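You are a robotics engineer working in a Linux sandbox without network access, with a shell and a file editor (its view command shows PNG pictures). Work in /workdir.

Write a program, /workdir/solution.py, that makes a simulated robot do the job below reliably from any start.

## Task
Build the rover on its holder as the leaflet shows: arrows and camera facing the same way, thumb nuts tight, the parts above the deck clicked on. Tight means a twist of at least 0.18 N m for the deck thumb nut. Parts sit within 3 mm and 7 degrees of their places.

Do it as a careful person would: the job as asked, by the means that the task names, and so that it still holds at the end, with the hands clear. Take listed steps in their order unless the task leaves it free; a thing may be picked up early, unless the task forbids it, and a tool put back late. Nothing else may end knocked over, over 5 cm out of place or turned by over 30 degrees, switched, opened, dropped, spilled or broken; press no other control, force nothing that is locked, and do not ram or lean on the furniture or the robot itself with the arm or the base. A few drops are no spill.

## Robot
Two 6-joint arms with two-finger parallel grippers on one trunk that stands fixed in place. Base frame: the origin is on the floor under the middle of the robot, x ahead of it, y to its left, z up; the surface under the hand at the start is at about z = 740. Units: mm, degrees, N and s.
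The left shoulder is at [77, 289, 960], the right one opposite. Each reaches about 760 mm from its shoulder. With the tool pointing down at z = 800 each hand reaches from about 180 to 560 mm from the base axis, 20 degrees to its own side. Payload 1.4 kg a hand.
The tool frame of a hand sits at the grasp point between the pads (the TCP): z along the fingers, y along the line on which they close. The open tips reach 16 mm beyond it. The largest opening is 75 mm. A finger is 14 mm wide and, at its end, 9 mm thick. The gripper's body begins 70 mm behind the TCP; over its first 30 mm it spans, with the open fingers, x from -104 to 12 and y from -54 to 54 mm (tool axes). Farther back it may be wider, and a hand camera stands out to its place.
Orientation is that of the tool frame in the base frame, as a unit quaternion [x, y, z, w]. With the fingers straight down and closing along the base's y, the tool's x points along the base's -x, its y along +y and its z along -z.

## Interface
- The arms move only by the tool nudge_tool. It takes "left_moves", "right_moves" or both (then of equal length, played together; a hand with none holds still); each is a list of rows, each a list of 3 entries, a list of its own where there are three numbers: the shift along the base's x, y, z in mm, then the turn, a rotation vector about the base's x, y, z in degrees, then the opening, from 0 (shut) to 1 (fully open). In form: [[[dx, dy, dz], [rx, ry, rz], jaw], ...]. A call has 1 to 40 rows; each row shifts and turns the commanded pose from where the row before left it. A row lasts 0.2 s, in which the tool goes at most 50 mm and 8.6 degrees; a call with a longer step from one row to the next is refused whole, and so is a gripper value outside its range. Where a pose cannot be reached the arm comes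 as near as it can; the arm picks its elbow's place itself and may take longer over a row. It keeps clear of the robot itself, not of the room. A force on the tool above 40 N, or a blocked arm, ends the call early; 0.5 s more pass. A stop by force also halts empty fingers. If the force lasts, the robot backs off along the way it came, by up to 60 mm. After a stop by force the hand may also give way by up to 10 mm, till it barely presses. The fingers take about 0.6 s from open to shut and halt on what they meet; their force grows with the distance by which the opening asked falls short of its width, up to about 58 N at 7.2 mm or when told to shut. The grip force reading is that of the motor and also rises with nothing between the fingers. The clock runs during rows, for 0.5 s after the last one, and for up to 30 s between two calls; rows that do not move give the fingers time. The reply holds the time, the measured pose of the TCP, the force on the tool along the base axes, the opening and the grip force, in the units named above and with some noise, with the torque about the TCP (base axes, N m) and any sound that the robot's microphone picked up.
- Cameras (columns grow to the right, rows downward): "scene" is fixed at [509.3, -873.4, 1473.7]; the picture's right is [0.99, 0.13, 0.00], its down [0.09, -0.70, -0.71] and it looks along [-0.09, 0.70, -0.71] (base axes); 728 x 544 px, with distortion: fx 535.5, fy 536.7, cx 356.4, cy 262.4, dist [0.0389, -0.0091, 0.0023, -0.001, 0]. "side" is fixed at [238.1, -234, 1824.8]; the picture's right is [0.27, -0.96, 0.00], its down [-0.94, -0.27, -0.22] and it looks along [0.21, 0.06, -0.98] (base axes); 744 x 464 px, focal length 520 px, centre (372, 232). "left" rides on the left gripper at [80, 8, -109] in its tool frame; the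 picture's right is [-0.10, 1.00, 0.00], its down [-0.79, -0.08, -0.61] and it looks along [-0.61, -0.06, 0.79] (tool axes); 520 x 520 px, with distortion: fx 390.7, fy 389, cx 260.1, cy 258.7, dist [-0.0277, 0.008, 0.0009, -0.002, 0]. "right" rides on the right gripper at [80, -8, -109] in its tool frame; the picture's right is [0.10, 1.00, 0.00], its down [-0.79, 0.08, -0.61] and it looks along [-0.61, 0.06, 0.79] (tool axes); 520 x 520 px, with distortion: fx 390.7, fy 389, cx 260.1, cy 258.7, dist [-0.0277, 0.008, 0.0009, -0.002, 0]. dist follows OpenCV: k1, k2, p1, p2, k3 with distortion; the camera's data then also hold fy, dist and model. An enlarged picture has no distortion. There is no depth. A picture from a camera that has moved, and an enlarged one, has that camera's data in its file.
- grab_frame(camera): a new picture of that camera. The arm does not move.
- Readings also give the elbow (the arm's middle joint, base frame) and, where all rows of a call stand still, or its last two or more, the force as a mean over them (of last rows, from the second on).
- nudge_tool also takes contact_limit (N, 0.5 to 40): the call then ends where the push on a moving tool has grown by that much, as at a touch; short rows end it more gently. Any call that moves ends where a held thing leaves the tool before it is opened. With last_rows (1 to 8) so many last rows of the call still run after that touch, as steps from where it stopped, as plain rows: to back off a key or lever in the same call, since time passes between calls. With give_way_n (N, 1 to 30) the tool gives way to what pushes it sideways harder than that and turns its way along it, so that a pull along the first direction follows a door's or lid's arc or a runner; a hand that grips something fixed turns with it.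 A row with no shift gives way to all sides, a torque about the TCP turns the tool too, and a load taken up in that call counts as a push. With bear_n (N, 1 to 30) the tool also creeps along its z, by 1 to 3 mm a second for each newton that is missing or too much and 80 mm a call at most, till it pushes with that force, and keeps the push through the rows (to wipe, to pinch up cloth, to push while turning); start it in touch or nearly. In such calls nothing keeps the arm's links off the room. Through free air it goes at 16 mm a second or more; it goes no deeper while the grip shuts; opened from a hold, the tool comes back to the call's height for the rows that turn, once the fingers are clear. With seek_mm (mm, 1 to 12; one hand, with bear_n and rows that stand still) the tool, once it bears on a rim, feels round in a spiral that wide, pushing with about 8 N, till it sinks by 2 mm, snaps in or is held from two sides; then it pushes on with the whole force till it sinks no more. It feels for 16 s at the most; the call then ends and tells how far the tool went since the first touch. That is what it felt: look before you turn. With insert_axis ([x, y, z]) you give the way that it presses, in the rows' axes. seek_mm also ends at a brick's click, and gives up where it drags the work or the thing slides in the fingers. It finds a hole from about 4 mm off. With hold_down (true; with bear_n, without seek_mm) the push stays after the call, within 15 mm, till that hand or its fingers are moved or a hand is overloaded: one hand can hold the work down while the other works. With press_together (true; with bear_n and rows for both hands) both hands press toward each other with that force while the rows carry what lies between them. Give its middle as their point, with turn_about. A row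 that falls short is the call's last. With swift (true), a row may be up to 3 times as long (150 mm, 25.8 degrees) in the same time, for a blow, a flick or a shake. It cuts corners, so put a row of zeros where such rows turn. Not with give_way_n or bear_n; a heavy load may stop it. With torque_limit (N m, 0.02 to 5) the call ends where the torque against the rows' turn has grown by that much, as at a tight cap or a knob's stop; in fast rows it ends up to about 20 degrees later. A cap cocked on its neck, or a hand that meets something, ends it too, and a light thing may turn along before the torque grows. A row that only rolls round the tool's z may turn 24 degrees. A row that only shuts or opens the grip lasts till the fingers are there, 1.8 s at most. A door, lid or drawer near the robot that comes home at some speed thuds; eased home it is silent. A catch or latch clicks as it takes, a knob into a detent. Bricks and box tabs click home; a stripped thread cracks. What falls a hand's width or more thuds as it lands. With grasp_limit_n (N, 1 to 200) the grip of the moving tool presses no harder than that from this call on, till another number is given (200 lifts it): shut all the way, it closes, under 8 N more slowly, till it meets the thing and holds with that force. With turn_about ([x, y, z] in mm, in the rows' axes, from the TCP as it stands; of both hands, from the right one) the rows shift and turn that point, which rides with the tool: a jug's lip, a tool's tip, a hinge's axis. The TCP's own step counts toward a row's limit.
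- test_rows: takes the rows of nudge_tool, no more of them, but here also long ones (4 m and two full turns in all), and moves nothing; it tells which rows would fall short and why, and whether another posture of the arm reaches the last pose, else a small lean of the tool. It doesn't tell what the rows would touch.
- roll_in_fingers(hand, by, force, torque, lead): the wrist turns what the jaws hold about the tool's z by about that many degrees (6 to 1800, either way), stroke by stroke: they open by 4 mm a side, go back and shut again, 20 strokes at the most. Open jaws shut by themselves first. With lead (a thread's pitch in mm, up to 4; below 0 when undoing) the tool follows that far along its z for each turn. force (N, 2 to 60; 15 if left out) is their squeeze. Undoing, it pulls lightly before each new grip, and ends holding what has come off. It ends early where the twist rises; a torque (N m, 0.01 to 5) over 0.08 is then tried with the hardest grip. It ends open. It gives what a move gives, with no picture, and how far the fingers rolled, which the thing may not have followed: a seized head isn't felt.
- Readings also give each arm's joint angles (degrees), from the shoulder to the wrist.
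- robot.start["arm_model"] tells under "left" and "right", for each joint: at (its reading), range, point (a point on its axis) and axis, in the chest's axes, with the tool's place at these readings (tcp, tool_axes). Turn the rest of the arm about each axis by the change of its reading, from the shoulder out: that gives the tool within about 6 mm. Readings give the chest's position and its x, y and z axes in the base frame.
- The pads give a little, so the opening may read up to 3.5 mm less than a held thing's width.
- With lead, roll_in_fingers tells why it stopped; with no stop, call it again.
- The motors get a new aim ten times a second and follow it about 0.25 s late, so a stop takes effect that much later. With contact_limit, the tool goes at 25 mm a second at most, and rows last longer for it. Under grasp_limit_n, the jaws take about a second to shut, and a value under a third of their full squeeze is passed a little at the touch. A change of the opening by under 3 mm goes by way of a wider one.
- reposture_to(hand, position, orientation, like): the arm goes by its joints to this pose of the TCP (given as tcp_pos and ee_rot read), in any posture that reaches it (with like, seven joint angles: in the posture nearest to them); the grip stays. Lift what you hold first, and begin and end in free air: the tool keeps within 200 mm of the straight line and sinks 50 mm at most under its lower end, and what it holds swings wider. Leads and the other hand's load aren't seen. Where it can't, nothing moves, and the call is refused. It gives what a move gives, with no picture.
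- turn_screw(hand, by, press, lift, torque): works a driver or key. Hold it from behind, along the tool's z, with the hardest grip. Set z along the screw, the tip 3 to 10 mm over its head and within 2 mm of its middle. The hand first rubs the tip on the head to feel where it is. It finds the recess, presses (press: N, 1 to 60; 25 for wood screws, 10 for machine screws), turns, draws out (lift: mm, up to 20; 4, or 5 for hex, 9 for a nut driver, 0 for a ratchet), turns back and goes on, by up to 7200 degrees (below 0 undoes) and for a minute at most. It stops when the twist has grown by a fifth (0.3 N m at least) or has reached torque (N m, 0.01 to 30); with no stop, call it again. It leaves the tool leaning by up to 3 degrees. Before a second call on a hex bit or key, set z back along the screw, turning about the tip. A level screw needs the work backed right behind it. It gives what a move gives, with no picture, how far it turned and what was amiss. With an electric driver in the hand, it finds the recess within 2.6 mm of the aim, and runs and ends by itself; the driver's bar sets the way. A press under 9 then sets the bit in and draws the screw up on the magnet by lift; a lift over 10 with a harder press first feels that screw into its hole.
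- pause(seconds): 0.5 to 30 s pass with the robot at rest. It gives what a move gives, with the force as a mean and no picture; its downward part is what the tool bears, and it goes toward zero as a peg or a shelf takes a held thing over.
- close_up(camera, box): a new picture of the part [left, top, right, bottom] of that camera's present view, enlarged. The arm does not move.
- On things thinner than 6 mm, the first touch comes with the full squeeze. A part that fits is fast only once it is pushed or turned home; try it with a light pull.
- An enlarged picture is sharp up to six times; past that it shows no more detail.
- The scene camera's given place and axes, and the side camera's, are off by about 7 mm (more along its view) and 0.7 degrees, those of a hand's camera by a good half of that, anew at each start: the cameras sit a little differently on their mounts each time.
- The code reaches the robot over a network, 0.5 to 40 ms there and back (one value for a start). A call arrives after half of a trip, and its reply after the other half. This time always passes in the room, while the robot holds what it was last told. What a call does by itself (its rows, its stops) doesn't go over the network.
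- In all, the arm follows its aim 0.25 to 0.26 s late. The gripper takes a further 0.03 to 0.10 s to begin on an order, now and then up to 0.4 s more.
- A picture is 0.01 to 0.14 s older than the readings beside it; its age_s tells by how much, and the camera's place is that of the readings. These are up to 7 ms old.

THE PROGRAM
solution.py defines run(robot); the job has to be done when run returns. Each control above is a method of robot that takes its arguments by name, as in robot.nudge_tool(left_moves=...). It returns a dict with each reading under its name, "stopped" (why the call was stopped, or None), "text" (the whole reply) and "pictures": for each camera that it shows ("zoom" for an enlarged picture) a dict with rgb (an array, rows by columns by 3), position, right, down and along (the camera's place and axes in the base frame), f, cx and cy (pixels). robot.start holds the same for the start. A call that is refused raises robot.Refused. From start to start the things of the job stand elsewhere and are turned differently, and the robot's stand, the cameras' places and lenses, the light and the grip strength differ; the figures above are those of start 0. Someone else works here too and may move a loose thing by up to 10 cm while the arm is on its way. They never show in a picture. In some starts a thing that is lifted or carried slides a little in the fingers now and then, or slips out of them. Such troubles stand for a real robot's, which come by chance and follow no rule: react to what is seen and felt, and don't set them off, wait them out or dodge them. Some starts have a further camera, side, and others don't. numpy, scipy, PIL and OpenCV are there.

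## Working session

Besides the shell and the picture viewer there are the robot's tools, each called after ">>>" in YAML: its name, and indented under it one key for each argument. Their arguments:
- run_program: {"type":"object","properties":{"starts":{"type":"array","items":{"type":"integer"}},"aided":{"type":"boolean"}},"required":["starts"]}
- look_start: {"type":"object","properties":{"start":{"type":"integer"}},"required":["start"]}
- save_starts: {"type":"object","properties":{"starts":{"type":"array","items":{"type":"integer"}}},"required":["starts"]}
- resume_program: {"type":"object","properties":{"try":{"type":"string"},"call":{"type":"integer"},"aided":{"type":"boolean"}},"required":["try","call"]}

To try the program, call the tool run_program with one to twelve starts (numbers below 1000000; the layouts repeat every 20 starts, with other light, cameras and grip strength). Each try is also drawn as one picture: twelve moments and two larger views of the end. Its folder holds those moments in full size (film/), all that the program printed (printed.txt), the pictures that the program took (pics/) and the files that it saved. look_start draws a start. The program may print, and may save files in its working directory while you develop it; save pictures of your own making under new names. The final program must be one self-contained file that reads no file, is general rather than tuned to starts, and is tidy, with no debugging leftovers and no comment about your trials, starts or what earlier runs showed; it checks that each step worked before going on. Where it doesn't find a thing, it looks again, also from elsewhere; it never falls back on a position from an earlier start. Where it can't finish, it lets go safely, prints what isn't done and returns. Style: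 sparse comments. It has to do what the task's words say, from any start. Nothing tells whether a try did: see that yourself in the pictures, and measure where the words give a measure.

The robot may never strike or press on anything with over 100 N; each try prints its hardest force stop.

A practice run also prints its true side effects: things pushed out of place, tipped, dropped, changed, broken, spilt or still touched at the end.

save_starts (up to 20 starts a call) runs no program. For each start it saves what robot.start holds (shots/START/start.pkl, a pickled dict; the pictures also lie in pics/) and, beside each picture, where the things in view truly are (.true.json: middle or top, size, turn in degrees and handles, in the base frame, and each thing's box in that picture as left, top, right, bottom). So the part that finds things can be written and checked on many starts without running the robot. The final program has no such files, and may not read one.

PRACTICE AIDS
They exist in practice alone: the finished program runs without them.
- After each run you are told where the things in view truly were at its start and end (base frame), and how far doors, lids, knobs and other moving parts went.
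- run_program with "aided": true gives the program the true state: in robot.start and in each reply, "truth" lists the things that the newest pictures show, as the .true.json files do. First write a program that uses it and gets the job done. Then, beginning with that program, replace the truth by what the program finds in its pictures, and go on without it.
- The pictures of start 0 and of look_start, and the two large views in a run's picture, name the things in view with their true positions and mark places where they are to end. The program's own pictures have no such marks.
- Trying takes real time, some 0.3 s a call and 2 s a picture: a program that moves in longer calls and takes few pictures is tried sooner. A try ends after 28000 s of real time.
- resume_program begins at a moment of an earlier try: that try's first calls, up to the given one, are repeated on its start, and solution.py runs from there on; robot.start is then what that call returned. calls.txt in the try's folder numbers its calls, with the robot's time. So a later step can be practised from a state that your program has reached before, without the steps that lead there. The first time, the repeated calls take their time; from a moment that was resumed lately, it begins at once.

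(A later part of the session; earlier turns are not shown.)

```bash
cd /workdir; cat src/50_plan.py src/55_steps.py
```

```text
# ---------------------------------------------------------------- planning

STEEPEST = 64.0
HOVER = 38.0
SUPPLE = 44.0


@functools.lru_cache(maxsize=None)
def field(shape):
    return Field(shape, *((1.0, 16) if shape is FINGER else (3.0, 45) if shape.radius > 80 else (1.5, 24)))


def in_frames(T, X):
    return (X.astype(np.float32) - T[:, None, :3, 3].astype(np.float32)) @ T[:, :3, :3].astype(np.float32)


def hand_room(T, gaps, fine, coarse):
    """How far the hand at the poses T is from the table and from points; its body counts as nearer than it is."""
    lowest = [(T[:, 2, None, :3] * shape.points).sum(-1) + T[:, 2, 3:] - TABLE for shape in (FINGER, BODY)]
    fingers = np.minimum(lowest[0], lowest[0] - 2 * T[:, 2, 1:2] * FINGER.points[:, 1]).min(1) - np.abs(T[:, 2, 1]) * gaps / 2
    X = in_frames(T, fine)
    X[..., 1] = np.abs(X[..., 1]) - np.reshape(gaps, (-1, 1)) / 2
    fingers = np.minimum(fingers, field(FINGER)(X).min(1, initial=15))
    body = np.minimum(lowest[1].min(1), field(BODY)(in_frames(T, coarse)).min(1, initial=42))
    return np.minimum(fingers, body / 2 - 2)


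def link_room(arm, q, points):
    """The same for the wrist and the forearm."""
    joints = chain(arm.side, q)[0][:, 2:5]
    X = np.concatenate([np.linspace(joints[:, 0], joints[:, 1], 6, axis=1), joints[:, 2:]], 1)
    distance = np.minimum(cKDTree(points).query(X, distance_upper_bound=120)[0], X[..., 2] - TABLE)
    return (distance.min(1) - 50) / 2


class Grasps:
    """Tool poses in a kind's frame: one row for each of its twins, one column for each sort of grasp."""

    def __init__(self, kind, poses, widths, costs):
        self.poses, self.widths, self.costs = kind.twins[:, None] @ np.array(poses), np.array(widths), np.array(costs)


@functools.lru_cache(maxsize=None)
def grasps_of(kind):
    poses, widths, costs = [], [], []
    for point, axis, width, cost in PINCHES[kind]:
        start = np.c_[np.roll(axis, -1), axis, np.roll(axis, 1)]
        for flip in (0, 180) if kind.period in (180, 360) else (0,):
            for depth, extra, first in ((9, 0, 0), (12.5, 0.35, 0)) + ((20, 1.5, 2.5),) * (kind is BUTTON):
                for R in start @ spin(1, np.arange(first, 360, 7.5)) @ spin(2, flip):
                    poses.append(pose(point - depth * R[:, 2], R))
                    widths.append(width)
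                    costs.append(cost + extra)
    poses, widths, own = np.array(poses), np.array(widths), kind.shape.cloud(4)
    X = in_frames(poses, own)
    body = field(BODY)(X).min(1)
    X[..., 1] = np.abs(X[..., 1]) - widths[:, None] / 2
    room = np.where(X[..., 1] > 1, field(FINGER)(X), 20).min(1)
    keep = (room > 2.5) & (body > 8)
    return Grasps(kind, poses[keep], widths[keep], (costs + 0.8 * ramp(-room, -8, -2.5) ** 2)[keep])


def effort(arm, tools, rise=HOVER, steepest=STEEPEST, ease=45.0, care=0.6, least_bend=0):
    """The cost of tool poses by their slant, a stretched elbow and the joints' ends; infinite out of reach."""
    slant = np.arccos(np.clip(-tools[..., 2, 2], -1, 1)) / DEG
    cost = np.full(slant.shape, np.inf)
    able = slant < steepest
    low, high = (arm.rough_joints(shifted(tools[able], lift * UP)) for lift in (0, rise))
    spare, bend = np.minimum(leeway(low), leeway(high)), np.minimum(low[:, 2], high[:, 2])
    strain = ramp(-spare, -12, 0) ** 2 + 1.5 * ramp(-bend, -64, -27) ** 2 + 2.5 * ramp(-low[:, 2], -42, -28) ** 2
    blind = tools[able][:, 0] @ [56, 0, -76, 1] < 185
    cost[able] = np.where((spare > 1.5) & (bend > least_bend), (slant[able] / ease) ** 2 + care * strain + blind, np.inf)
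    return cost


def turned_from(tool, tools):
    """From 0 for tools that point as this one does, to 1 from about 25 degrees on."""
    return ramp(3 - np.sum(tool[:3, :3] * tools[..., :3, :3], (-2, -1)), 0, 0.2)


def resembles(tool, tools):
    return (norm(tools[..., :3, 3] - tool[:3, 3]) < 12) & (turned_from(tool, tools) < 0.75)


class Site:
    """A thing at a pose where it is to be taken or left, and the room that the hand has there."""

    def __init__(self, world, thing, T, way_out=(HOVER * UP,), favoured=None, grasps=None, turning=False, **limits):
        self.thing, self.T, self.way_out = thing, T, np.array(way_out)
        self.favoured, self.turning, self.limits = favoured, turning, limits
        self.grasps = grasps or grasps_of(thing.kind)
        self.least = 0.3 if grasps else 1.5
        self.tools, middle = T @ self.grasps.poses, apply(T, thing.shape.centre)
        self.fine, self.coarse = world.points(middle, 125, 5, [thing]), world.points(middle, 420, 12, [thing])
        self.with_own = np.vstack([self.fine, apply(T, thing.shape.cloud(5))])
        self.efforts, self.rated = {}, {}

    def effort(self, arm):
        if arm not in self.efforts:
            cost = effort(arm, self.tools, self.way_out[-1, 2], **self.limits)
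            if self.turning:
                ahead = np.cumprod([np.roll(cost < np.inf, k, 0) for k in range(17)], 0).sum(0)
                cost += np.where(ahead > 3, 1.6 * ramp(-ahead, -17, -3) ** 2, np.inf)
            cost += sum(0.7 * resembles(tool, self.tools) for tool in self.thing.failures)
            if self.favoured is not None:
                cost += 0.4 * turned_from(self.favoured, self.tools)
            self.efforts[arm] = cost
        return self.efforts[arm]

    def rate(self, arm, sort):
        """The cheapest use of one sort of grasp here: cost, twin, opening, and the way by which the empty hand comes."""
        if (arm, sort) not in self.rated:
            base, best = self.effort(arm)[:, sort], (np.inf, 0, 0, None)
            for twin in np.argsort(base):
                if base[twin] >= best[0] - 0.05:
                    break
                room, opening, way = self.room(arm, self.tools[twin, sort], self.grasps.widths[sort])
                cost = base[twin] + 1.5 * ramp(-room, -8, 0) ** 2
                if room > self.least and cost < best[0]:
                    best = (cost, twin, opening, way)
            self.rated[arm, sort] = best
        return self.rated[arm, sort]

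    def room(self, arm, tool, width):
        shut = hand_room(tool[None], width, self.fine, self.coarse)[0]
        best = (-np.inf, 0, None)
        if shut < self.least:
            return best
        path = np.vstack([np.linspace(a, b, 4)[1:] for a, b in zip([np.zeros(3), *self.way_out], self.way_out)])
        shut = min(shut, hand_room(pose(tool[:3, 3] + path, tool[:3, :3]), width, self.fine, self.coarse).min(),
                   link_room(arm, arm.rough_joints(tool[None]), np.vstack([CHEST[:1], self.coarse]))[0])
        for spare, way in itertools.product((17, 9), (HOVER * UP, -HOVER * tool[:3, 2])):
            opening = min(width + spare, SPAN)
            tools = pose(tool[:3, 3] + np.linspace(0, 1, 5)[:, None] * way, tool[:3, :3])
            room = min(shut, hand_room(tools, opening, self.with_own, self.coarse).min())
            if room > best[0] + 0.5 and leeway(arm.rough_joints(tools[-1])) > 0.5:
                best = (room, opening, way)
            if best[0] >= min(shut, 6.5):
                break
        return best


class Move:
    """One way to take a thing from one site and leave it at another with the same grasp."""

    def __init__(self, arm, sort, start, end):
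        self.arm, self.thing, self.start, self.end = arm, start.thing, start, end
        self.cost, twin, self.opening, self.way_in = start.rate(arm, sort)
        self.grasp, self.width = start.grasps.poses[twin, sort], start.grasps.widths[sort]
        if self.cost < np.inf:
            self.cost += start.grasps.costs[sort] + self.end_at(end, sort, self.grasp)

    def end_at(self, site, sort, grasp):
        """Leave the thing at this site, if the hand has room there; gives the cost."""
        cost, twin, release, way_back = site.rate(self.arm, sort)
        if cost < np.inf:
            self.end, self.goal, self.release, self.way_back = site, site.tools[twin, sort] @ inv(grasp), release, way_back
        return cost


def best_move(arms, start, end, limit=np.inf):
    """The cheapest Move between two sites that costs less than the limit, if there is one."""
    base = np.array([start.effort(arm).min(0) + end.effort(arm).min(0) + start.grasps.costs for arm in arms])
    best = None
    for k, sort in zip(*np.unravel_index(np.argsort(base, None), base.shape)):
        if base[k, sort] >= limit - 0.05:
            break
        move = Move(arms[k], sort, start, end)
        if move.cost < limit:
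            best, limit = move, move.cost
    return best


def takeable(world, arms, thing):
    site = Site(world, thing, thing.T, way_out(world, thing))
    return any(min(usable(site, arm, site.effort(arm).min(0) + site.grasps.costs, 3).values(), default=9) < 4.5 for arm in arms)


def way_out(world, thing):
    """Shifts that take a thing off the table: straight up, else out from under what is over it first."""
    X = apply(inv(thing.T), world.points(thing.middle, thing.shape.radius + 100, 4, [thing]))
    back = thing.T[:3, :3].T

    def room(path):
        return field(thing.shape)(X - (path @ back.T)[:, None]).min(initial=20)

    least, rise = min(room(np.zeros((1, 3))), 3) - 0.1, np.linspace(4, HOVER, 9)[:, None] * UP
    if room(rise) >= least:
        return [HOVER * UP]
    for length in (10, 20, 32, 46, 62):
        ends = spin(2, np.arange(0, 360, 15))[:, :, 0] * length + 1.5 * UP
        rooms = [room(end + rise) * (room(np.linspace(0.3, 1, 5)[:, None] * end) >= least - 1.5) for end in ends]
        if max(rooms) > 5:
            return [ends[np.argmax(rooms)], ends[np.argmax(rooms)] + HOVER * UP]
    return [HOVER * UP]


def free_places(world, thing, rover):
    """Places on the open table where a thing can be put down, clear of the others and of the rover."""
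    xy = GRID[::8, ::8].reshape(-1, 2)
    radius = norm((thing.shape.points - thing.shape.centre)[:, :2] if thing.T[2, 2] > 0.9 else
                  thing.shape.points - thing.shape.centre).max()
    others = np.vstack([apply(T, shape.cloud(12))[:, :2] for shape, T in world.bodies(without=[thing])] +
                       [[spot[0]] for spot in world.doubts])
    room = np.minimum(np.minimum(cKDTree(others).query(xy)[0], norm(xy - rover[:2, 3]) - 128), on_map(world.open_table, xy))
    keep = (room > radius + 12) & (norm(xy[:, None] - SHOULDERS).min(1) < 560)
    return xy[keep], 0.5 * ramp(radius - room[keep], -45, -12) + 1.5 * ramp(-xy[keep, 0], -330, -230)


def staged_move(world, arms, thing, start, seat, rover):
    """A Move to a place on the table from which the thing can go to its seat, or else one that brings it nearer to that."""
    kind, grasps = thing.kind, start.grasps
    places, crowding = free_places(world, thing, rover)
    errand = crowding + (norm(places - thing.middle[:2]) + norm(places - rover[:2, 3])) / 1500
    middling = crowding + np.abs(norm(places[:, None] - SHOULDERS) - 380).sum(1) / 500
    finals = {arm: usable(seat, arm, seat.effort(arm).min(0) + grasps.costs, 6) for arm in arms}
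    upright = max((kind.twins[:, 2, :3] @ thing.T[2, :3]))
    for down in sorted(kind.downs, key=lambda d: d[2]):
        for onward in (True, False) if down[2] == kind.downs[0, 2] else (False,):
            if not onward and -down[2] < upright + 0.3 and (down[2] != kind.downs[0, 2] or handy(thing)):
                continue
            order = np.argsort(errand if onward else middling)[:90 if onward else 60]
            yaws = np.arange(0, (kind.period or 1) if down[2] == -1 else 360, 20)
            poses = np.array([kind.resting(down, 0, 0, yaw) for yaw in yaws])
            poses = flat(0, 0, 0) @ pose(np.c_[places[order], 0 * order])[:, None] @ poses
            level = (np.arccos(np.clip(grasps.poses[..., :3, 2] @ down, -1, 1)).min(0) / DEG / 45) ** 2
            firsts = {arm: usable(start, arm, start.effort(arm).min(0) + grasps.costs + np.where(level < 2, level, np.inf), 10)
                      for arm in arms}
            cost = (errand if onward else middling)[order, None] + cheapest(firsts, poses, grasps)
            if onward:
                cost = cost + cheapest(finals, poses, grasps)
            best, limit = None, np.inf
            for tried in range(50):
                i, j = np.unravel_index(np.argmin(cost), cost.shape)
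                if cost[i, j] >= limit - 0.15 or best and tried > 13:
                    break
                cost[norm(places[order] - places[order[i]]) < 40] += 0.1
                cost[:, j] += 0.05
                cost[i, j] = np.inf
                site = Site(world, thing, poses[i, j])
                move = best_move(arms, start, site)
                after = move and onward and best_move(arms, site, seat)
                if move and (after or not onward):
                    total = (errand if onward else middling)[order[i]] + move.cost + (after.cost if onward else 0)
                    if total < limit:
                        best, limit = move, total
            if best:
                best.cost = limit + (0 if onward else 3)
                return best
    return None


def resting_site(world, arm, thing, rover, grasps):
    """A near place on the table where a thing can be left with the grasp that the hand has, upright if that can be."""
    kind = thing.kind
    places, crowding = free_places(world, thing, rover)
    errand = crowding + norm(places - thing.middle[:2]) / 400
    order = np.argsort(errand)[:40]
    for down in sorted(kind.downs, key=lambda d: d[2]):
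        poses = np.array([kind.resting(down, 0, 0, yaw) for yaw in range(0, 360, 20)])
        poses = pose(np.c_[places[order], 0 * order])[:, None] @ poses
        cost = errand[order, None] + cheapest({arm: {0: 0}}, poses, grasps)
        for i, j in list(zip(*np.unravel_index(np.argsort(cost, None), cost.shape)))[:25]:
            site = cost[i, j] < np.inf and Site(world, thing, poses[i, j], grasps=grasps)
            if site and site.rate(arm, 0)[0] < np.inf:
                return site
    return None


def handy(thing):
    return thing.T[2, 2] > 0.8 and norm(thing.middle[:2] - SHOULDERS).max() < 520


def usable(site, arm, base, count):
    """Some cheap sorts of grasp that work at a site, with their costs there."""
    found = {}
    for sort in np.argsort(base):
        if base[sort] == np.inf or len(found) == count:
            break
        if site.rate(arm, sort)[0] < np.inf:
            found[sort] = site.rate(arm, sort)[0] + site.grasps.costs[sort]
    return found


def cheapest(choices, poses, grasps):
    """For each pose of a thing, the least cost of reaching it with any of the arms' chosen sorts of grasp."""
    cost = np.full(poses.shape[:-2], np.inf)
    for arm, sorts in choices.items():
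        for sort, own in sorts.items():
            cost = np.minimum(cost, own + effort(arm, poses[..., None, :, :] @ grasps.poses[:, sort]).min(-1))
    return cost


def fingertip_poses(thing, others):
    """Tool poses that set the shut fingertips on top of a thing, where they touch it, and a cost for a poor place."""
    X, normals, _ = thing.shape.skin(2.5)
    X = X[(normals @ thing.T[2, :3] > 0.75) & ~thing.shape.hides(apply(inv(thing.T), thing.middle + 500 * UP), X)]
    X = apply(thing.T, X)
    support = (norm((X[:, None] - X) * [1, 1, 2]) < 6).sum(1)
    beside = np.where(others[:, 2] > X[:, 2:], norm(X[:, None, :2] - others[:, :2]), 20).min(1, initial=20)
    costs = (1.5 * (norm(X[:, :2] - thing.middle[:2]) / thing.shape.radius) ** 2 + 1.5 * ramp(-support, -15, -3) +
             3 * ramp(-beside, -10, -3))
    order = np.argsort(costs)
    order = order[np.sort(np.unique(np.floor(X[order] / (thing.shape.radius / 4.5)), axis=0, return_index=True)[1])[:24]]
    way, slant, roll = (g.ravel() for g in np.meshgrid(range(0, 360, 20), (12, 28, 42, 53, 61), range(0, 360, 30)))
    R = spin(2, way) @ spin(1, 180 - slant) @ spin(2, roll)
    corners = square(7, 9, 16) @ R.transpose(0, 2, 1)
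    weights = np.exp(-corners[..., 2:])
    lowest = (corners * weights).sum(1) / weights.sum(1)
    return pose(X[order, None] - lowest, R).reshape(-1, 4, 4), np.repeat(X[order], len(R), 0), np.repeat(costs[order], len(R))


def drag_shifts(world, arms, thing, rover):
    """Shifts along which a thing can slide, with a cost for ending far from the arms or close to other things."""
    X = apply(inv(thing.T), world.points(thing.middle, thing.shape.radius + 110, 5, [thing]))
    shifts = np.vstack([spin(2, np.arange(0, 360, 15))[:, :, 0] * length for length in (25, 50, 80)])
    path = np.linspace(0, 1, 7)[:, None, None] * shifts @ thing.T[:3, :3]
    room = field(thing.shape)(X - path[:, :, None]).min(-1, initial=22)
    ends = thing.middle + shifts
    inland = np.minimum(on_map(world.open_table, ends) - thing.shape.radius - 10, on_map(world.open_table, ends - shifts / 2) - 15)
    free = (room.min(0) >= np.minimum(room[0], 5) - 1.6) & (inland > 0)
    reaches = norm(ends[:, None, :2] - SHOULDERS)
    costs = (2 * ramp(-room[-1], -22, 0) + 2 * ramp(-norm(ends[:, :2] - rover[:2, 3]), -200, -100) +
             np.maximum(reaches.min(1) - 470, 0) / 30 + reaches.max(1) / 200 + 2 * ramp(-ends[:, 0], -330, -230))
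    for k in [k for k in np.argsort(costs) if free[k]][:8]:
        moved = Thing(thing.kind, shifted(thing.T, shifts[k]))
        costs[k] -= 1.5 * takeable(world.changed([thing], [moved]), arms, moved)
    return shifts[free], costs[free]


def best_drag(world, arms, thing, rover, favoured=None):
    """How to draw a thing into the open with the fingertips: the arm, the tool's pose, its way in, and the shift."""
    fine, coarse = world.points(thing.middle, 190, 5, [thing]), world.points(thing.middle, 460, 12, [thing])
    near = np.vstack([fine[norm(fine - thing.middle) < 110], apply(thing.T, thing.shape.cloud(4))])
    shifts, outcomes = drag_shifts(world, arms, thing, rover)
    tools, spots, pressing = fingertip_poses(thing, fine)
    tipping = 1.5 * ramp((spots - thing.middle) @ unit(shifts).T, -4, 3) * (thing.shape.radius < 30)
    pressing = pressing + sum(0.7 * resembles(tool, tools) for tool in thing.failures)
    if favoured is not None:
        pressing = pressing + 0.6 * turned_from(favoured, tools)
    best, limit = None, np.inf
    for arm in arms if len(shifts) else ():
        costs = pressing + effort(arm, tools, 22, ease=60)
        hopes = costs + (tipping + outcomes).min(1)
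        order = np.argsort(hopes)[:min(np.isfinite(costs).sum(), 6000)]
        tried = 0
        for some in np.array_split(order, 1 + len(order) // 150) if len(order) else ():
            if hopes[some[0]] >= limit or tried > 24:
                break
            rooms = hand_room(shifted(tools[some], 4.5 * UP), 0, near, coarse)
            for k, room in list(zip(some[rooms > 2.5], rooms[rooms > 2.5]))[::3][:6]:
                tried += 1
                tool, ways = tools[k], np.array([24 * UP, -24 * tools[k, :3, 2] + 6 * UP])
                way = max(ways, key=lambda w: hand_room(pose(tool[:3, 3] + np.outer([0.5, 1], w), tool[:3, :3]), 0, near, coarse).min())
                path = pose(tool[:3, 3] + np.array([0.15, 0.4, 0.7, 1])[:, None, None] * shifts, tool[:3, :3])
                rooms = hand_room(shifted(path, 2 * UP).reshape(-1, 4, 4), 0, fine, coarse).reshape(4, -1).min(0)
                able = (rooms > 2) & (leeway(arm.rough_joints(path)).min(0) > 1)
                total = np.where(able, costs[k] + tipping[k] + outcomes + 1.5 * ramp(-rooms, -8, 0) ** 2, np.inf)
                if total.min() < limit and link_room(arm, arm.rough_joints(tool[None]), np.vstack([CHEST[:1], coarse]))[0] > 2:
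                    best, limit = (arm, tool, way, shifts[np.argmin(total)]), total.min()
    return best


def route(world, arm, q, held=None, hold=None):
    """Joint angles that lead to q, as low as leaves room for the hand and what it holds."""
    points = world.points(np.array([400, 0, 800]), 1000, 12, [held])
    between = arm.tool_at(np.linspace(arm.q, q, 3 + int(np.abs(q - arm.q).max() / 6)))
    ends = between[[0, -1], :3, 3]
    best = (-np.inf, None)
    for height in np.arange(ends[:, 2].min(), 1130, 20):
        up, down = (np.arange(12, height - z, 24)[:, None] * UP for z in ends[:, 2])
        across = shifted(between, np.maximum(height - between[:, 2, 3:], 0) * UP)
        tools = [shifted(between[0], d) for d in up] + list(across[1:-1]) + [shifted(between[-1], d) for d in down[::-1]]
        way = np.vstack([arm.nearest_joints(np.array(tools)), q])
        path = np.vstack([arm.q, way])
        steps = 1 + (norm(np.diff(arm.tool_at(path)[:, :3, 3], axis=0)) // 16).astype(int)
        path = np.vstack([np.linspace(a, b, n + 1)[:-1] for a, b, n in zip(path, path[1:], steps)] + [q])
        tools = arm.tool_at(path)
        near = points[cKDTree(tools[:, :3, 3]).query(points, distance_upper_bound=420)[0] < 420]
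        near = np.vstack([CHEST[:1], near])
        room = np.minimum(hand_room(tools, max(arm.gap, arm.jaw), near, near), link_room(arm, path, near))
        if held:
            T = tools @ hold
            lowest = apply(T, held.shape.points)[..., 2].min(1) - TABLE
            room = np.minimum(room, np.minimum(field(held.shape)(in_frames(T, near)).min(1), lowest) * 0.7)
        away = norm(tools[:, None, :3, 3] - ends) + np.abs(path[:, None] - path[[0, -1]]).max(-1)
        wanted = np.minimum(13, (room[[0, -1]] - 2.5 + 0.1 * away).min(1))
        margin = (room - wanted).min()
        if margin > best[0] + 0.5:
            best = (margin, way)
        if margin >= 0:
            return way
    return best[1]


# ---------------------------------------------------------------- the leaflet's steps

class Step:
    """Where the parts of a kind sit on their base, how deep they go in, and below what height they are surely in."""

    def __init__(self, kind, base, seats, depth, entered, **limits):
        self.kind, self.base, self.seats, self.depth, self.entered = kind, base, seats, depth, entered
        self.drop = 1.8 if kind in (NUT, BUTTON) else 3
        self.hover, self.limits = depth + 22, {'steepest': 50, 'ease': 32, 'care': 1.4, **limits}

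    def site(self, world, thing, T, **options):
        return Site(world, thing, T, [(self.depth + 12) * UP], **self.limits, **options)


STEPS = [
    Step(BATTERY, CHASSIS, [flat(0, -3.9, 0)], 8, 4.2),
    Step(DRIVE, CHASSIS, [flat(0, 0, 0, 120 * k) @ flat(0, 72.2, 0) for k in range(3)], 7.6, 4),
    Step(SPACER, CHASSIS, [pose(at) for at in STUDS], STUD_TOP, STUD_TOP - 5.5),
    Step(DECK, CHASSIS, [flat(0, 0, DECK_TOP)], 13.3, 8.5, ease=20),
    Step(NUT, DECK, [pose(at) for at in STUDS], 8.5, 3.5, ease=22, least_bend=SUPPLE, turning=True),
    Step(BUTTON, DECK, [flat(50, -22, 0)], 10, 8, ease=22, least_bend=SUPPLE, turning=True),
    Step(BOARD, DECK, [flat(0, 52, 4)], 7, 3.2),
    Step(MAST, DECK, [flat(0, -2, 0)], 23, 18),
    Step(CAMERA, MAST, [flat(0, 0, 86.2)], 9, 5),
]


def choose(world, arms, step, things, seats, rover):
    """The next Move toward filling one of the seats, and the seat's number if it ends there."""
    starts = {thing: Site(world, thing, thing.T, way_out(world, thing)) for thing in things}
    ends = {(thing, k): step.site(world, thing, T) for thing in things for k, T in seats.items()}
    best, limit = (None, None), np.inf
    for (thing, k), end in ends.items():
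        move = best_move(arms, starts[thing], end, limit)
        if move:
            best, limit = (move, k), move.cost
    for thing in sorted(things, key=lambda t: min(starts[t].effort(arm).min() for arm in arms)):
        if limit < 2.2:
            break
        k = min(seats, key=lambda k: min(ends[thing, k].effort(arm).min() for arm in arms))
        move = staged_move(world, arms, thing, starts[thing], ends[thing, k], rover)
        if move and move.cost + 0.6 < limit:
            return move, None
    return best


def half_done(world, arms, step, things, seats):
    """A Move for a part that already lies on one of the seats, and that seat's number."""
    for thing, (k, seat) in itertools.product(things, seats.items()):
        offs = pose_twist(inv(seat) @ thing.T @ step.kind.twins)
        if np.any((norm(offs[:, :2]) < 6) & (np.abs(offs[:, 2] - step.depth / 2) < step.depth / 2 + 6) & (norm(offs[:, 3:]) < 15)):
            return best_move(arms, step.site(world, thing, thing.T), step.site(world, thing, seat)), k
    return None, None
```

```bash
cd /workdir; cat src/60_survey.py src/65_seek.py src/70_skills.py
```

```text
# ---------------------------------------------------------------- looking over the table

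PARK = np.array([-30, 5, 100, 75, 90, -30.0])


class Unfinished(Exception):
    pass


def stance(arm, turn, reach, height, slant):
    place = pose([60, -300 * arm.side, 0]) @ flat(0, 0, 0, arm.side * turn)
    return solve(arm.side, place @ pose((reach, 0, height), spin(1, 180 - slant)))


def spread(choices, count, first):
    """Some joint angles that differ widely, in an order that makes short moves."""
    weights = np.array([1, 1, 1, 1.5, 1.5, 0.7])
    chosen = [choices[np.argmin(norm((choices - first) * weights))]]
    while len(chosen) < count:
        chosen.append(choices[np.argmax(np.min([norm((choices - q) * weights) for q in chosen], 0))])
    ordered = [chosen.pop(0)]
    while chosen:
        ordered.append(chosen.pop(int(np.argmin([norm((q - ordered[-1]) * weights) for q in chosen]))))
    return ordered


class Shot:
    """A picture kept with the arm's readings, so that it can be placed again once the arm is better known."""

    def __init__(self, arm, point=None, radius=None):
        self.arm, self.picture = arm, arm.snap(point, radius)
        self.q, self.strain, self.gap = arm.q.copy(), arm.strain(), round(arm.gap)

    def view(self):
        tool = self.arm.tool_at(self.q, self.strain)
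        return View(self.picture, tool @ self.arm.camera, self.arm.wood, [(hand_shape(self.gap), tool)])


class Surveyor:
    """Finds the things, and how the arms differ from their readings."""

    def __init__(self, robot):
        self.arms, self.world = [Arm(robot, 'left'), Arm(robot, 'right')], World()
        self.active = self.chassis = self.held = self.hold = self.sure_hold = None
        self.fitted = {}

    def use(self, arm):
        if self.active not in (None, arm):
            self.travel(self.active, PARK)
            arm.refresh(0)
        self.active = arm

    def travel(self, arm, q):
        self.use(arm)
        arm.refresh()
        q = np.clip(q, LOWER + [1, 1, 3, 1, 1, 1], UPPER - 1)
        return arm.go(route(self.world, arm, q, self.held, self.hold), 150 if self.held else 200, hold=3)

    def sweep(self, arm, shift=0.0):
        """Pictures along a near arc and then a far one, which stays over the table that the near one showed."""
        shots, first = [], -38 if arm.side > 0 else -12
        for turn in np.linspace(first, 45, 3) + shift:
            self.travel(arm, stance(arm, turn, 270, 1015, 0))
            shots.append(Shot(arm))
        if arm.wood is None:
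            arm.wood = wood_hue([shot.picture for shot in shots])
            self.find_fingers(shots[0])
        table = ConvexHull(np.vstack([GRID[Map([shot.view() for shot in shots]).table], CHEST[:, :2], [[300, 300], [300, -300]]]))
        for turn in np.linspace(50, first, 4 if arm.side > 0 else 3) + shift:
            for reach in (380, 320, 260):
                q = stance(arm, turn, reach, 1060, 20)
                if (apply(arm.tool_at(q), BODY.points)[:, :2] @ table.equations[:, :2].T + table.equations[:, 2]).max() < 15:
                    break
            self.travel(arm, q)
            shots.append(Shot(arm))
        return shots

    @staticmethod
    def find_fingers(shot):
        arm, hand = shot.arm, hand_shape(shot.gap)
        view, nominal = View(shot.picture, np.eye(4), arm.wood), inv(arm.mount)
        T = slide(view, Shape(hand.solids[:4]), [nominal], 10, level=False)[0]
        fit = refine(view, hand, T, information(T, 4, 0.25, about=arm.mount[:3, 3]), nominal)
        if fit.found > 0.6:
            arm.camera = inv(fit.T)

    def roomy(self, arm, choices, least=14):
        """Those of the joint angles at which hand and arm are well clear of everything."""
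        points = self.world.points(np.array([400, 0, 800]), 1000, 12)
        tools = arm.tool_at(choices)
        room = np.minimum(hand_room(tools, SPAN, points, points), link_room(arm, choices, points))
        return choices[room > least]

    def calibrate(self, arm):
        """Look at the chassis from several sides; its first sighting fixes the frame for both arms."""
        centre = self.chassis.T[:3, 3]
        choices = np.vstack([arm.vantages(centre, distance, rise=5) for distance in (260, 320)])
        choices = self.roomy(arm, choices[arm.tool_at(choices)[:, 2, 3] > TABLE + 160])
        sightings, shots = [], []
        for count in (6, 5):
            for q in spread(choices, count, arm.q) if len(choices) and len(sightings) < 5 else ():
                self.travel(arm, q)
                shot = Shot(arm, centre, 150 if sightings else 170)
                shots.append(shot)
                view, T = shot.view(), self.chassis.T
                poses = [T @ flat(0, 0, 0, yaw) for yaw in (-6, -3, 0, 3, 6)]
                T = slide(view, CHASSIS.shape, poses, 45, level=False)[0]
                fit = refine(view, CHASSIS.shape, T, information(T, 10, 3), reaches=(14, 10, 8, 6, 4, 3, 2.5))
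                if fit.found > 0.38 and fit.seen > 0.4:
                    sightings.append((shot.q, shot.strain, inv(view.T) @ fit.T, self.chassis.T))
                    arm.calibrate(sightings)
                    self.chassis.T = self.chassis.T @ inv(fit.T) @ by_arrow(view, CHASSIS, fit.T)
        if len(sightings) < 3:
            raise Unfinished(f'the {arm.name} camera could not make out the chassis')
        return shots

    def survey(self):
        for arm in self.arms:
            arm.synchronise()
            arm.go(PARK)
        shots = []
        for shift in (0, -14, 10):
            shots += [shot for arm in self.arms for shot in self.sweep(arm, shift)]
            self.chassis = self.world.find_plate([shot.view() for shot in shots], CHASSIS)
            if self.chassis:
                break
        else:
            raise Unfinished('the chassis was not found')
        self.chassis.T = flat(*self.chassis.T[:2, 3], CHASSIS_TOP, yaw_of(self.chassis.T))
        self.world.find_plate([shot.view() for shot in shots], DECK)
        self.world.chart([shot.view() for shot in shots])
        for arm in self.arms[::-1]:
            shots += self.calibrate(arm)
        self.take_stock([shot.view() for shot in shots])

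    def take_stock(self, views):
        world = self.world
        world.things, world.doubts = [t for t in world.things if not t.loose and t.kind is not REST], []
        if not any(t.kind is DECK for t in world.things):
            world.find_plate(views, DECK)
        world.chart(views)
        world.notice(views)
        world.find_rest(views)


# ---------------------------------------------------------------- finding things again

class Lost(Exception):
    """A part is not where it was thought to be; it is the Thing as last known."""


class Seeker(Surveyor):
    def look(self, arm, point=None, radius=None):
        return Shot(arm, point, radius).view()

    def peer(self, point, distance, count):
        """Views of a point from some different sides."""
        for arm in sorted(self.arms, key=lambda a: norm(a.home[:3, 3] - point) - 150 * (a is self.active)):
            choices = arm.vantages(point, distance, slants=(10, 25, 40, 52), rise=13)
            choices = choices[arm.tool_at(choices)[:, 2, 3] > TABLE + 0.4 * distance]
            if len(choices) and len(choices := self.roomy(arm, choices)):
                for q in spread(choices, count, arm.q):
                    self.travel(arm, q)
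                    yield self.look(arm)
                return

    def lose(self, thing):
        self.world.things.remove(thing)
        return Lost(thing)

    def locate(self, arm, thing):
        """Look at a thing and at its neighbours."""
        world, view = self.world, self.look(arm)
        fit = world.refit(view, thing, 16)
        if not confirming(fit) and (fit.seen > 0.25 or fit.wooden > 0.7):
            floor = TABLE + max(clearance(thing.kind, grounded(thing.kind, thing.T)), 0)
            fit = search(view, thing.kind, thing.middle, 30, world.bodies(thing.middle, 130, [thing]), True, floor)
            say('search', fit.found, fit.match, fit.seen, view=view, item=(thing.shape, fit.T))
            if not convincing(fit):
                raise self.lose(thing)
            thing.T = fit.T
        world.review(view, [t for t in world.near(thing.middle, 70, [thing]) if t.loose or t.kind is REST])

    def hunting_views(self, kind, last):
        """Views of ever less likely places for a missing part."""
        if last is not None:
            yield from self.peer(np.r_[last[:2], TABLE], 340, 3)
        for shift in (-10, 8):
            doubts = [spot for spot in self.world.doubts if spot[2][kind.colour] > 0.12]
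            for place, _, _ in sorted(doubts, key=lambda spot: -spot[2][kind.colour])[:5]:
                yield from self.peer(np.r_[place, TABLE], 240, 1)
            for arm in self.arms:
                yield from (shot.view() for shot in self.sweep(arm, shift))
            for way in range(shift, 360 + shift, 60):
                yield from self.peer(apply(self.chassis.T, spin(2, way) @ [110, 0, -28]), 280, 1)

    def hunt(self, kind, count, last=None, dropped=True):
        """Look round until so many loose parts of the kind are known; tells whether they are."""
        world, views = self.world, []
        for view in self.hunting_views(kind, last):
            views.append(view)
            say('hunt', kind.name, view=view)
            world.review(view, [t for t in world.near(view.T[:3, 3], 400) if t.loose], [kind])
            if kind is DECK:
                world.find_plate(views[-3:], DECK)
            elif dropped and len(world.loose(kind)) < count:
                world.notice_aloft(view, kind, self.fitted.get((DECK, 0), self.chassis))
            if len(world.loose(kind)) >= count:
                return True
        return False


# ---------------------------------------------------------------- taking and leaving things

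def centred(hold, grasp):
    """The nearest pose in the hand that the closed fingers allow."""
    off = pose_twist(hold @ grasp)
    return twist_pose(off * [1, 0, 1, 0, 1, 0]) @ inv(grasp)


def close(A, B, shift, turn):
    off = pose_twist(inv(A) @ B)
    return norm(off[:3]) < shift and norm(off[3:]) < turn


class Handler(Seeker):
    def approach(self, move):
        """Bring the open hand over the thing and look; gives the move as it can be made from there."""
        arm, thing = move.arm, move.thing
        self.use(arm)
        for _ in range(3):
            above = shifted(thing.T @ move.grasp, move.way_in + 22 * UP)
            arm.jaw = min(move.opening + 10, SPAN)
            if not self.travel(arm, arm.nearest_joints(above[None])[0]):
                break
            self.locate(arm, thing)
            better = best_move([arm], Site(self.world, thing, thing.T, way_out(self.world, thing), above), move.end)
            if better is None:
                break
            move = better
            if close(above, shifted(thing.T @ move.grasp, move.way_in + 22 * UP), 22, 18):
                return move
        thing.fail(thing.T @ move.grasp)
        return None

    def reach(self, move):
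        """Lower the fingers round the thing; tells whether they stand well."""
        arm, thing = move.arm, move.thing
        arm.jaw = move.opening
        arm.glide([shifted(thing.T @ move.grasp, share * move.way_in) for share in (1, 0.75, 0.48)], 50)
        for tolerance in (0, 1, 1.3, 1.8):
            view, others = self.look(arm), self.world.bodies(thing.middle, 110, [thing])
            prior = information(thing.T, (3, 3, 0.5 if thing.kind is not DRIVE else 1), (1, 1, 2), about=thing.shape.centre)
            fit = refine(view, thing.shape, thing.T, prior, grounded(thing.kind, thing.T), others, (12, 8, 5, 4, 3, 2.5))
            off = pose_twist(inv(arm.tool) @ fit.T @ move.grasp)
            say('at grasp', off, fit.found, fit.match, view=view, item=(thing.shape, fit.T))
            if fit.found < 0.35 or fit.match < 0.4 or arm.stopped or tolerance and off[2] > 7:
                return False
            thing.T = fit.T
            if np.all(np.abs(off) < tolerance * np.array([2, 2.2, 2, 2.5, 4, 2.5])):
                return True
            arm.glide([shifted(thing.T @ move.grasp, share * move.way_in) for share in ((0,) if tolerance else (0.36, 0))], 25)
        return False

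    def grip(self, move):
        """Close the fingers on the thing; tells whether the hand has it."""
        move = self.approach(move)
        if move is None:
            return False
        arm, thing = move.arm, move.thing
        if self.reach(move):
            self.hold = self.sure_hold = centred(inv(arm.tool) @ thing.T, move.grasp)
            arm.set_jaw(move.width - 0.5, 0)
            say('closed', arm.gap - move.width)
            if -4.5 < arm.gap - move.width < 3:
                self.held, self.move = thing, move
                arm.load = (WEIGHTS.get(thing.kind, 0.15), apply(self.hold, thing.shape.centre))
                return True
            arm.set_jaw(move.opening)
        thing.fail(thing.T @ move.grasp)
        arm.glide([shifted(arm.tool, move.way_in)])
        return False

    def take(self, move):
        """Pick the thing up; tells whether the hand has it."""
        if not self.grip(move):
            return False
        self.active.glide([shifted(self.active.tool, shift) for shift in self.move.start.way_out], hold=0)
        self.check_grip()
        return True

    def drag(self, thing):
        """Draw a thing that no hand can take into the open, but not a button by its cap; tells whether that could be done."""
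        if thing.kind is BUTTON and thing.T[2, 2] > 0.7:
            return False
        plan = best_drag(self.world, self.arms, thing, self.chassis.T)
        for _ in range(3):
            if plan is None:
                return False
            arm, tool, way_in, shift = plan
            self.use(arm)
            arm.jaw, above = 0.0, shifted(tool, way_in + 14 * UP)
            say('== drag', thing.kind.name, thing.middle, arm.name, arm.rough_joints(tool), shift, arm.robot.t)
            self.travel(arm, arm.nearest_joints(above[None])[0])
            self.locate(arm, thing)
            plan = best_drag(self.world, [arm], thing, self.chassis.T, tool)
            if plan and close(above, shifted(plan[1], plan[2] + 14 * UP), 25, 20):
                break
        else:
            return False
        arm, tool, way_in, shift = plan
        arm.glide([shifted(tool, share * way_in) for share in (1, 0.4)], 40)
        before = thing.middle
        self.world.refit(self.look(arm), thing, 8)
        tool = shifted(tool, thing.middle - before)
        arm.glide([shifted(tool, 4 * UP), shifted(tool, -5 * UP)], 20)
        say('pressed', arm.tool[:3, 3] - tool[:3, 3], view=self.look(arm), item=(thing.shape, thing.T))
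        path = np.linspace(0, 1, 2 + int(norm(shift) / 5))[1:, None] * shift
        arm.rub(pose(arm.tool[:3, 3] + path, tool[:3, :3]), apply(tool, [0, 0, 16]), 3.5)
        moved = arm.tool[:3, 3] - tool[:3, 3]
        say('dragged', arm.tool[:3, 3] - tool[:3, 3], shift)
        arm.glide([shifted(arm.tool, way_in), shifted(arm.tool, way_in + 14 * UP)])
        thing.T = shifted(thing.T, moved * [1, 1, 0] * (1 if moved[2] > -5 else 0.2))
        thing.failures, thing.misses = thing.failures + [tool], 0
        self.locate(arm, thing)
        return True

    def check_grip(self):
        arm, thing = self.active, self.held
        thing.T = arm.tool @ self.hold
        if arm.gap < self.move.width - 7:
            self.held, arm.load = None, NO_LOAD
            raise self.lose(thing)

    def carry(self, T):
        """Bring the held thing to a pose, or as near to it as the arm can."""
        arm = self.active
        self.travel(arm, arm.nearest_joints((T @ inv(self.hold))[None])[0])
        self.check_grip()

    def lower(self, goal, heights, speed):
        """Move the held thing straight through some heights over its goal; gives its offset from that."""
        self.active.glide([shifted(goal, z * UP) @ inv(self.hold) for z in heights], speed, point=goal[:3, 3])
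        self.check_grip()
        off = np.r_[self.held.T[:3, 3] - goal[:3, 3], pose_twist(inv(goal) @ self.held.T)[3:]]
        say('   at', off)
        return off

    def measure_hold(self, view):
        """Find how the thing sits in the fingers now; tells whether the view showed that."""
        arm, thing, grasp = self.active, self.held, self.move.grasp
        tool, others = arm.tool, self.world.bodies(thing.middle, 60, [thing])

        def pulled(hold, sideways=3.0, tilt=5.0):
            T, across = tool @ centred(hold, grasp), unit(np.cross(tool[:3, 1], UP))
            axes = np.c_[across, tool[:3, 1], np.cross(across, tool[:3, 1])]
            prior = information(T, (sideways, 0.6, 3), (0.6, tilt, 0.8), axes, apply(grasp, [0, 0, 9]))
            return refine(view, thing.shape, tool @ hold, prior, T, others, (10, 7, 5, 4, 3, 2.5))

        fit = pulled(self.sure_hold, *((0.6, 0.5) if thing.shape.radius < 30 else (3, 1.2 if thing.kind is DRIVE else 0.6)))
        if fit.found < 0.75:
            turns = pose((0, 0, 9)) @ pose(R=spin(1, np.arange(-48, 49, 6))) @ pose((0, 0, -9))
            poses = slide(view, thing.shape, tool @ turns @ self.hold, 14, level=False)[:4] if fit.found < 0.62 else []
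            other = max((pulled(hold) for hold in [self.hold] + [inv(tool) @ T for T in poses]), key=lambda f: f.found)
            if other.found > max(fit.found + 0.12, 0.5):
                say('slid', fit.found, pose_twist(inv(tool) @ fit.T @ grasp))
                fit, self.sure_hold = other, inv(tool) @ other.T
        say('hold', pose_twist(inv(tool) @ fit.T @ grasp), fit.found, fit.match, fit.seen, view=view, item=(thing.shape, fit.T))
        if fit.found > 0.35:
            self.hold, thing.T = inv(tool) @ fit.T, fit.T
        return fit.found > 0.35

    def as_held(self):
        """The grasp that the hand really has."""
        return Grasps(self.held.kind, [inv(self.hold)], [self.move.width], [0])

    def open_hand(self):
        arm = self.active
        arm.load = NO_LOAD
        arm.relax()
        arm.set_jaw(self.move.release)
        self.held = None

    def let_go(self):
        self.open_hand()
        self.active.glide([shifted(self.active.tool, self.move.way_back)])

    def put_down(self, planned=True):
        """Leave the held thing on the table: where the move meant it to go if that can be, else at the nearest free place."""
        arm, thing, move = self.active, self.held, self.move
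        for _ in range(3):
            if not planned:
                site = resting_site(self.world, arm, thing, self.chassis.T, self.as_held())
                if site is None:
                    raise Unfinished(f'there is no place to put the {thing.kind.name} down')
                move.end_at(site, 0, inv(self.hold))
            before = self.hold
            self.carry(shifted(move.goal, 30 * UP))
            self.measure_hold(self.look(arm))
            planned = close(before, self.hold, 6, 6)
            if planned:
                break
        self.lower(move.goal, (16, -7), 30)
        self.let_go()
        thing.T, thing.misses = pose(np.r_[thing.T[:2, 3], move.goal[2, 3]], move.goal[:3, :3]), 0
```

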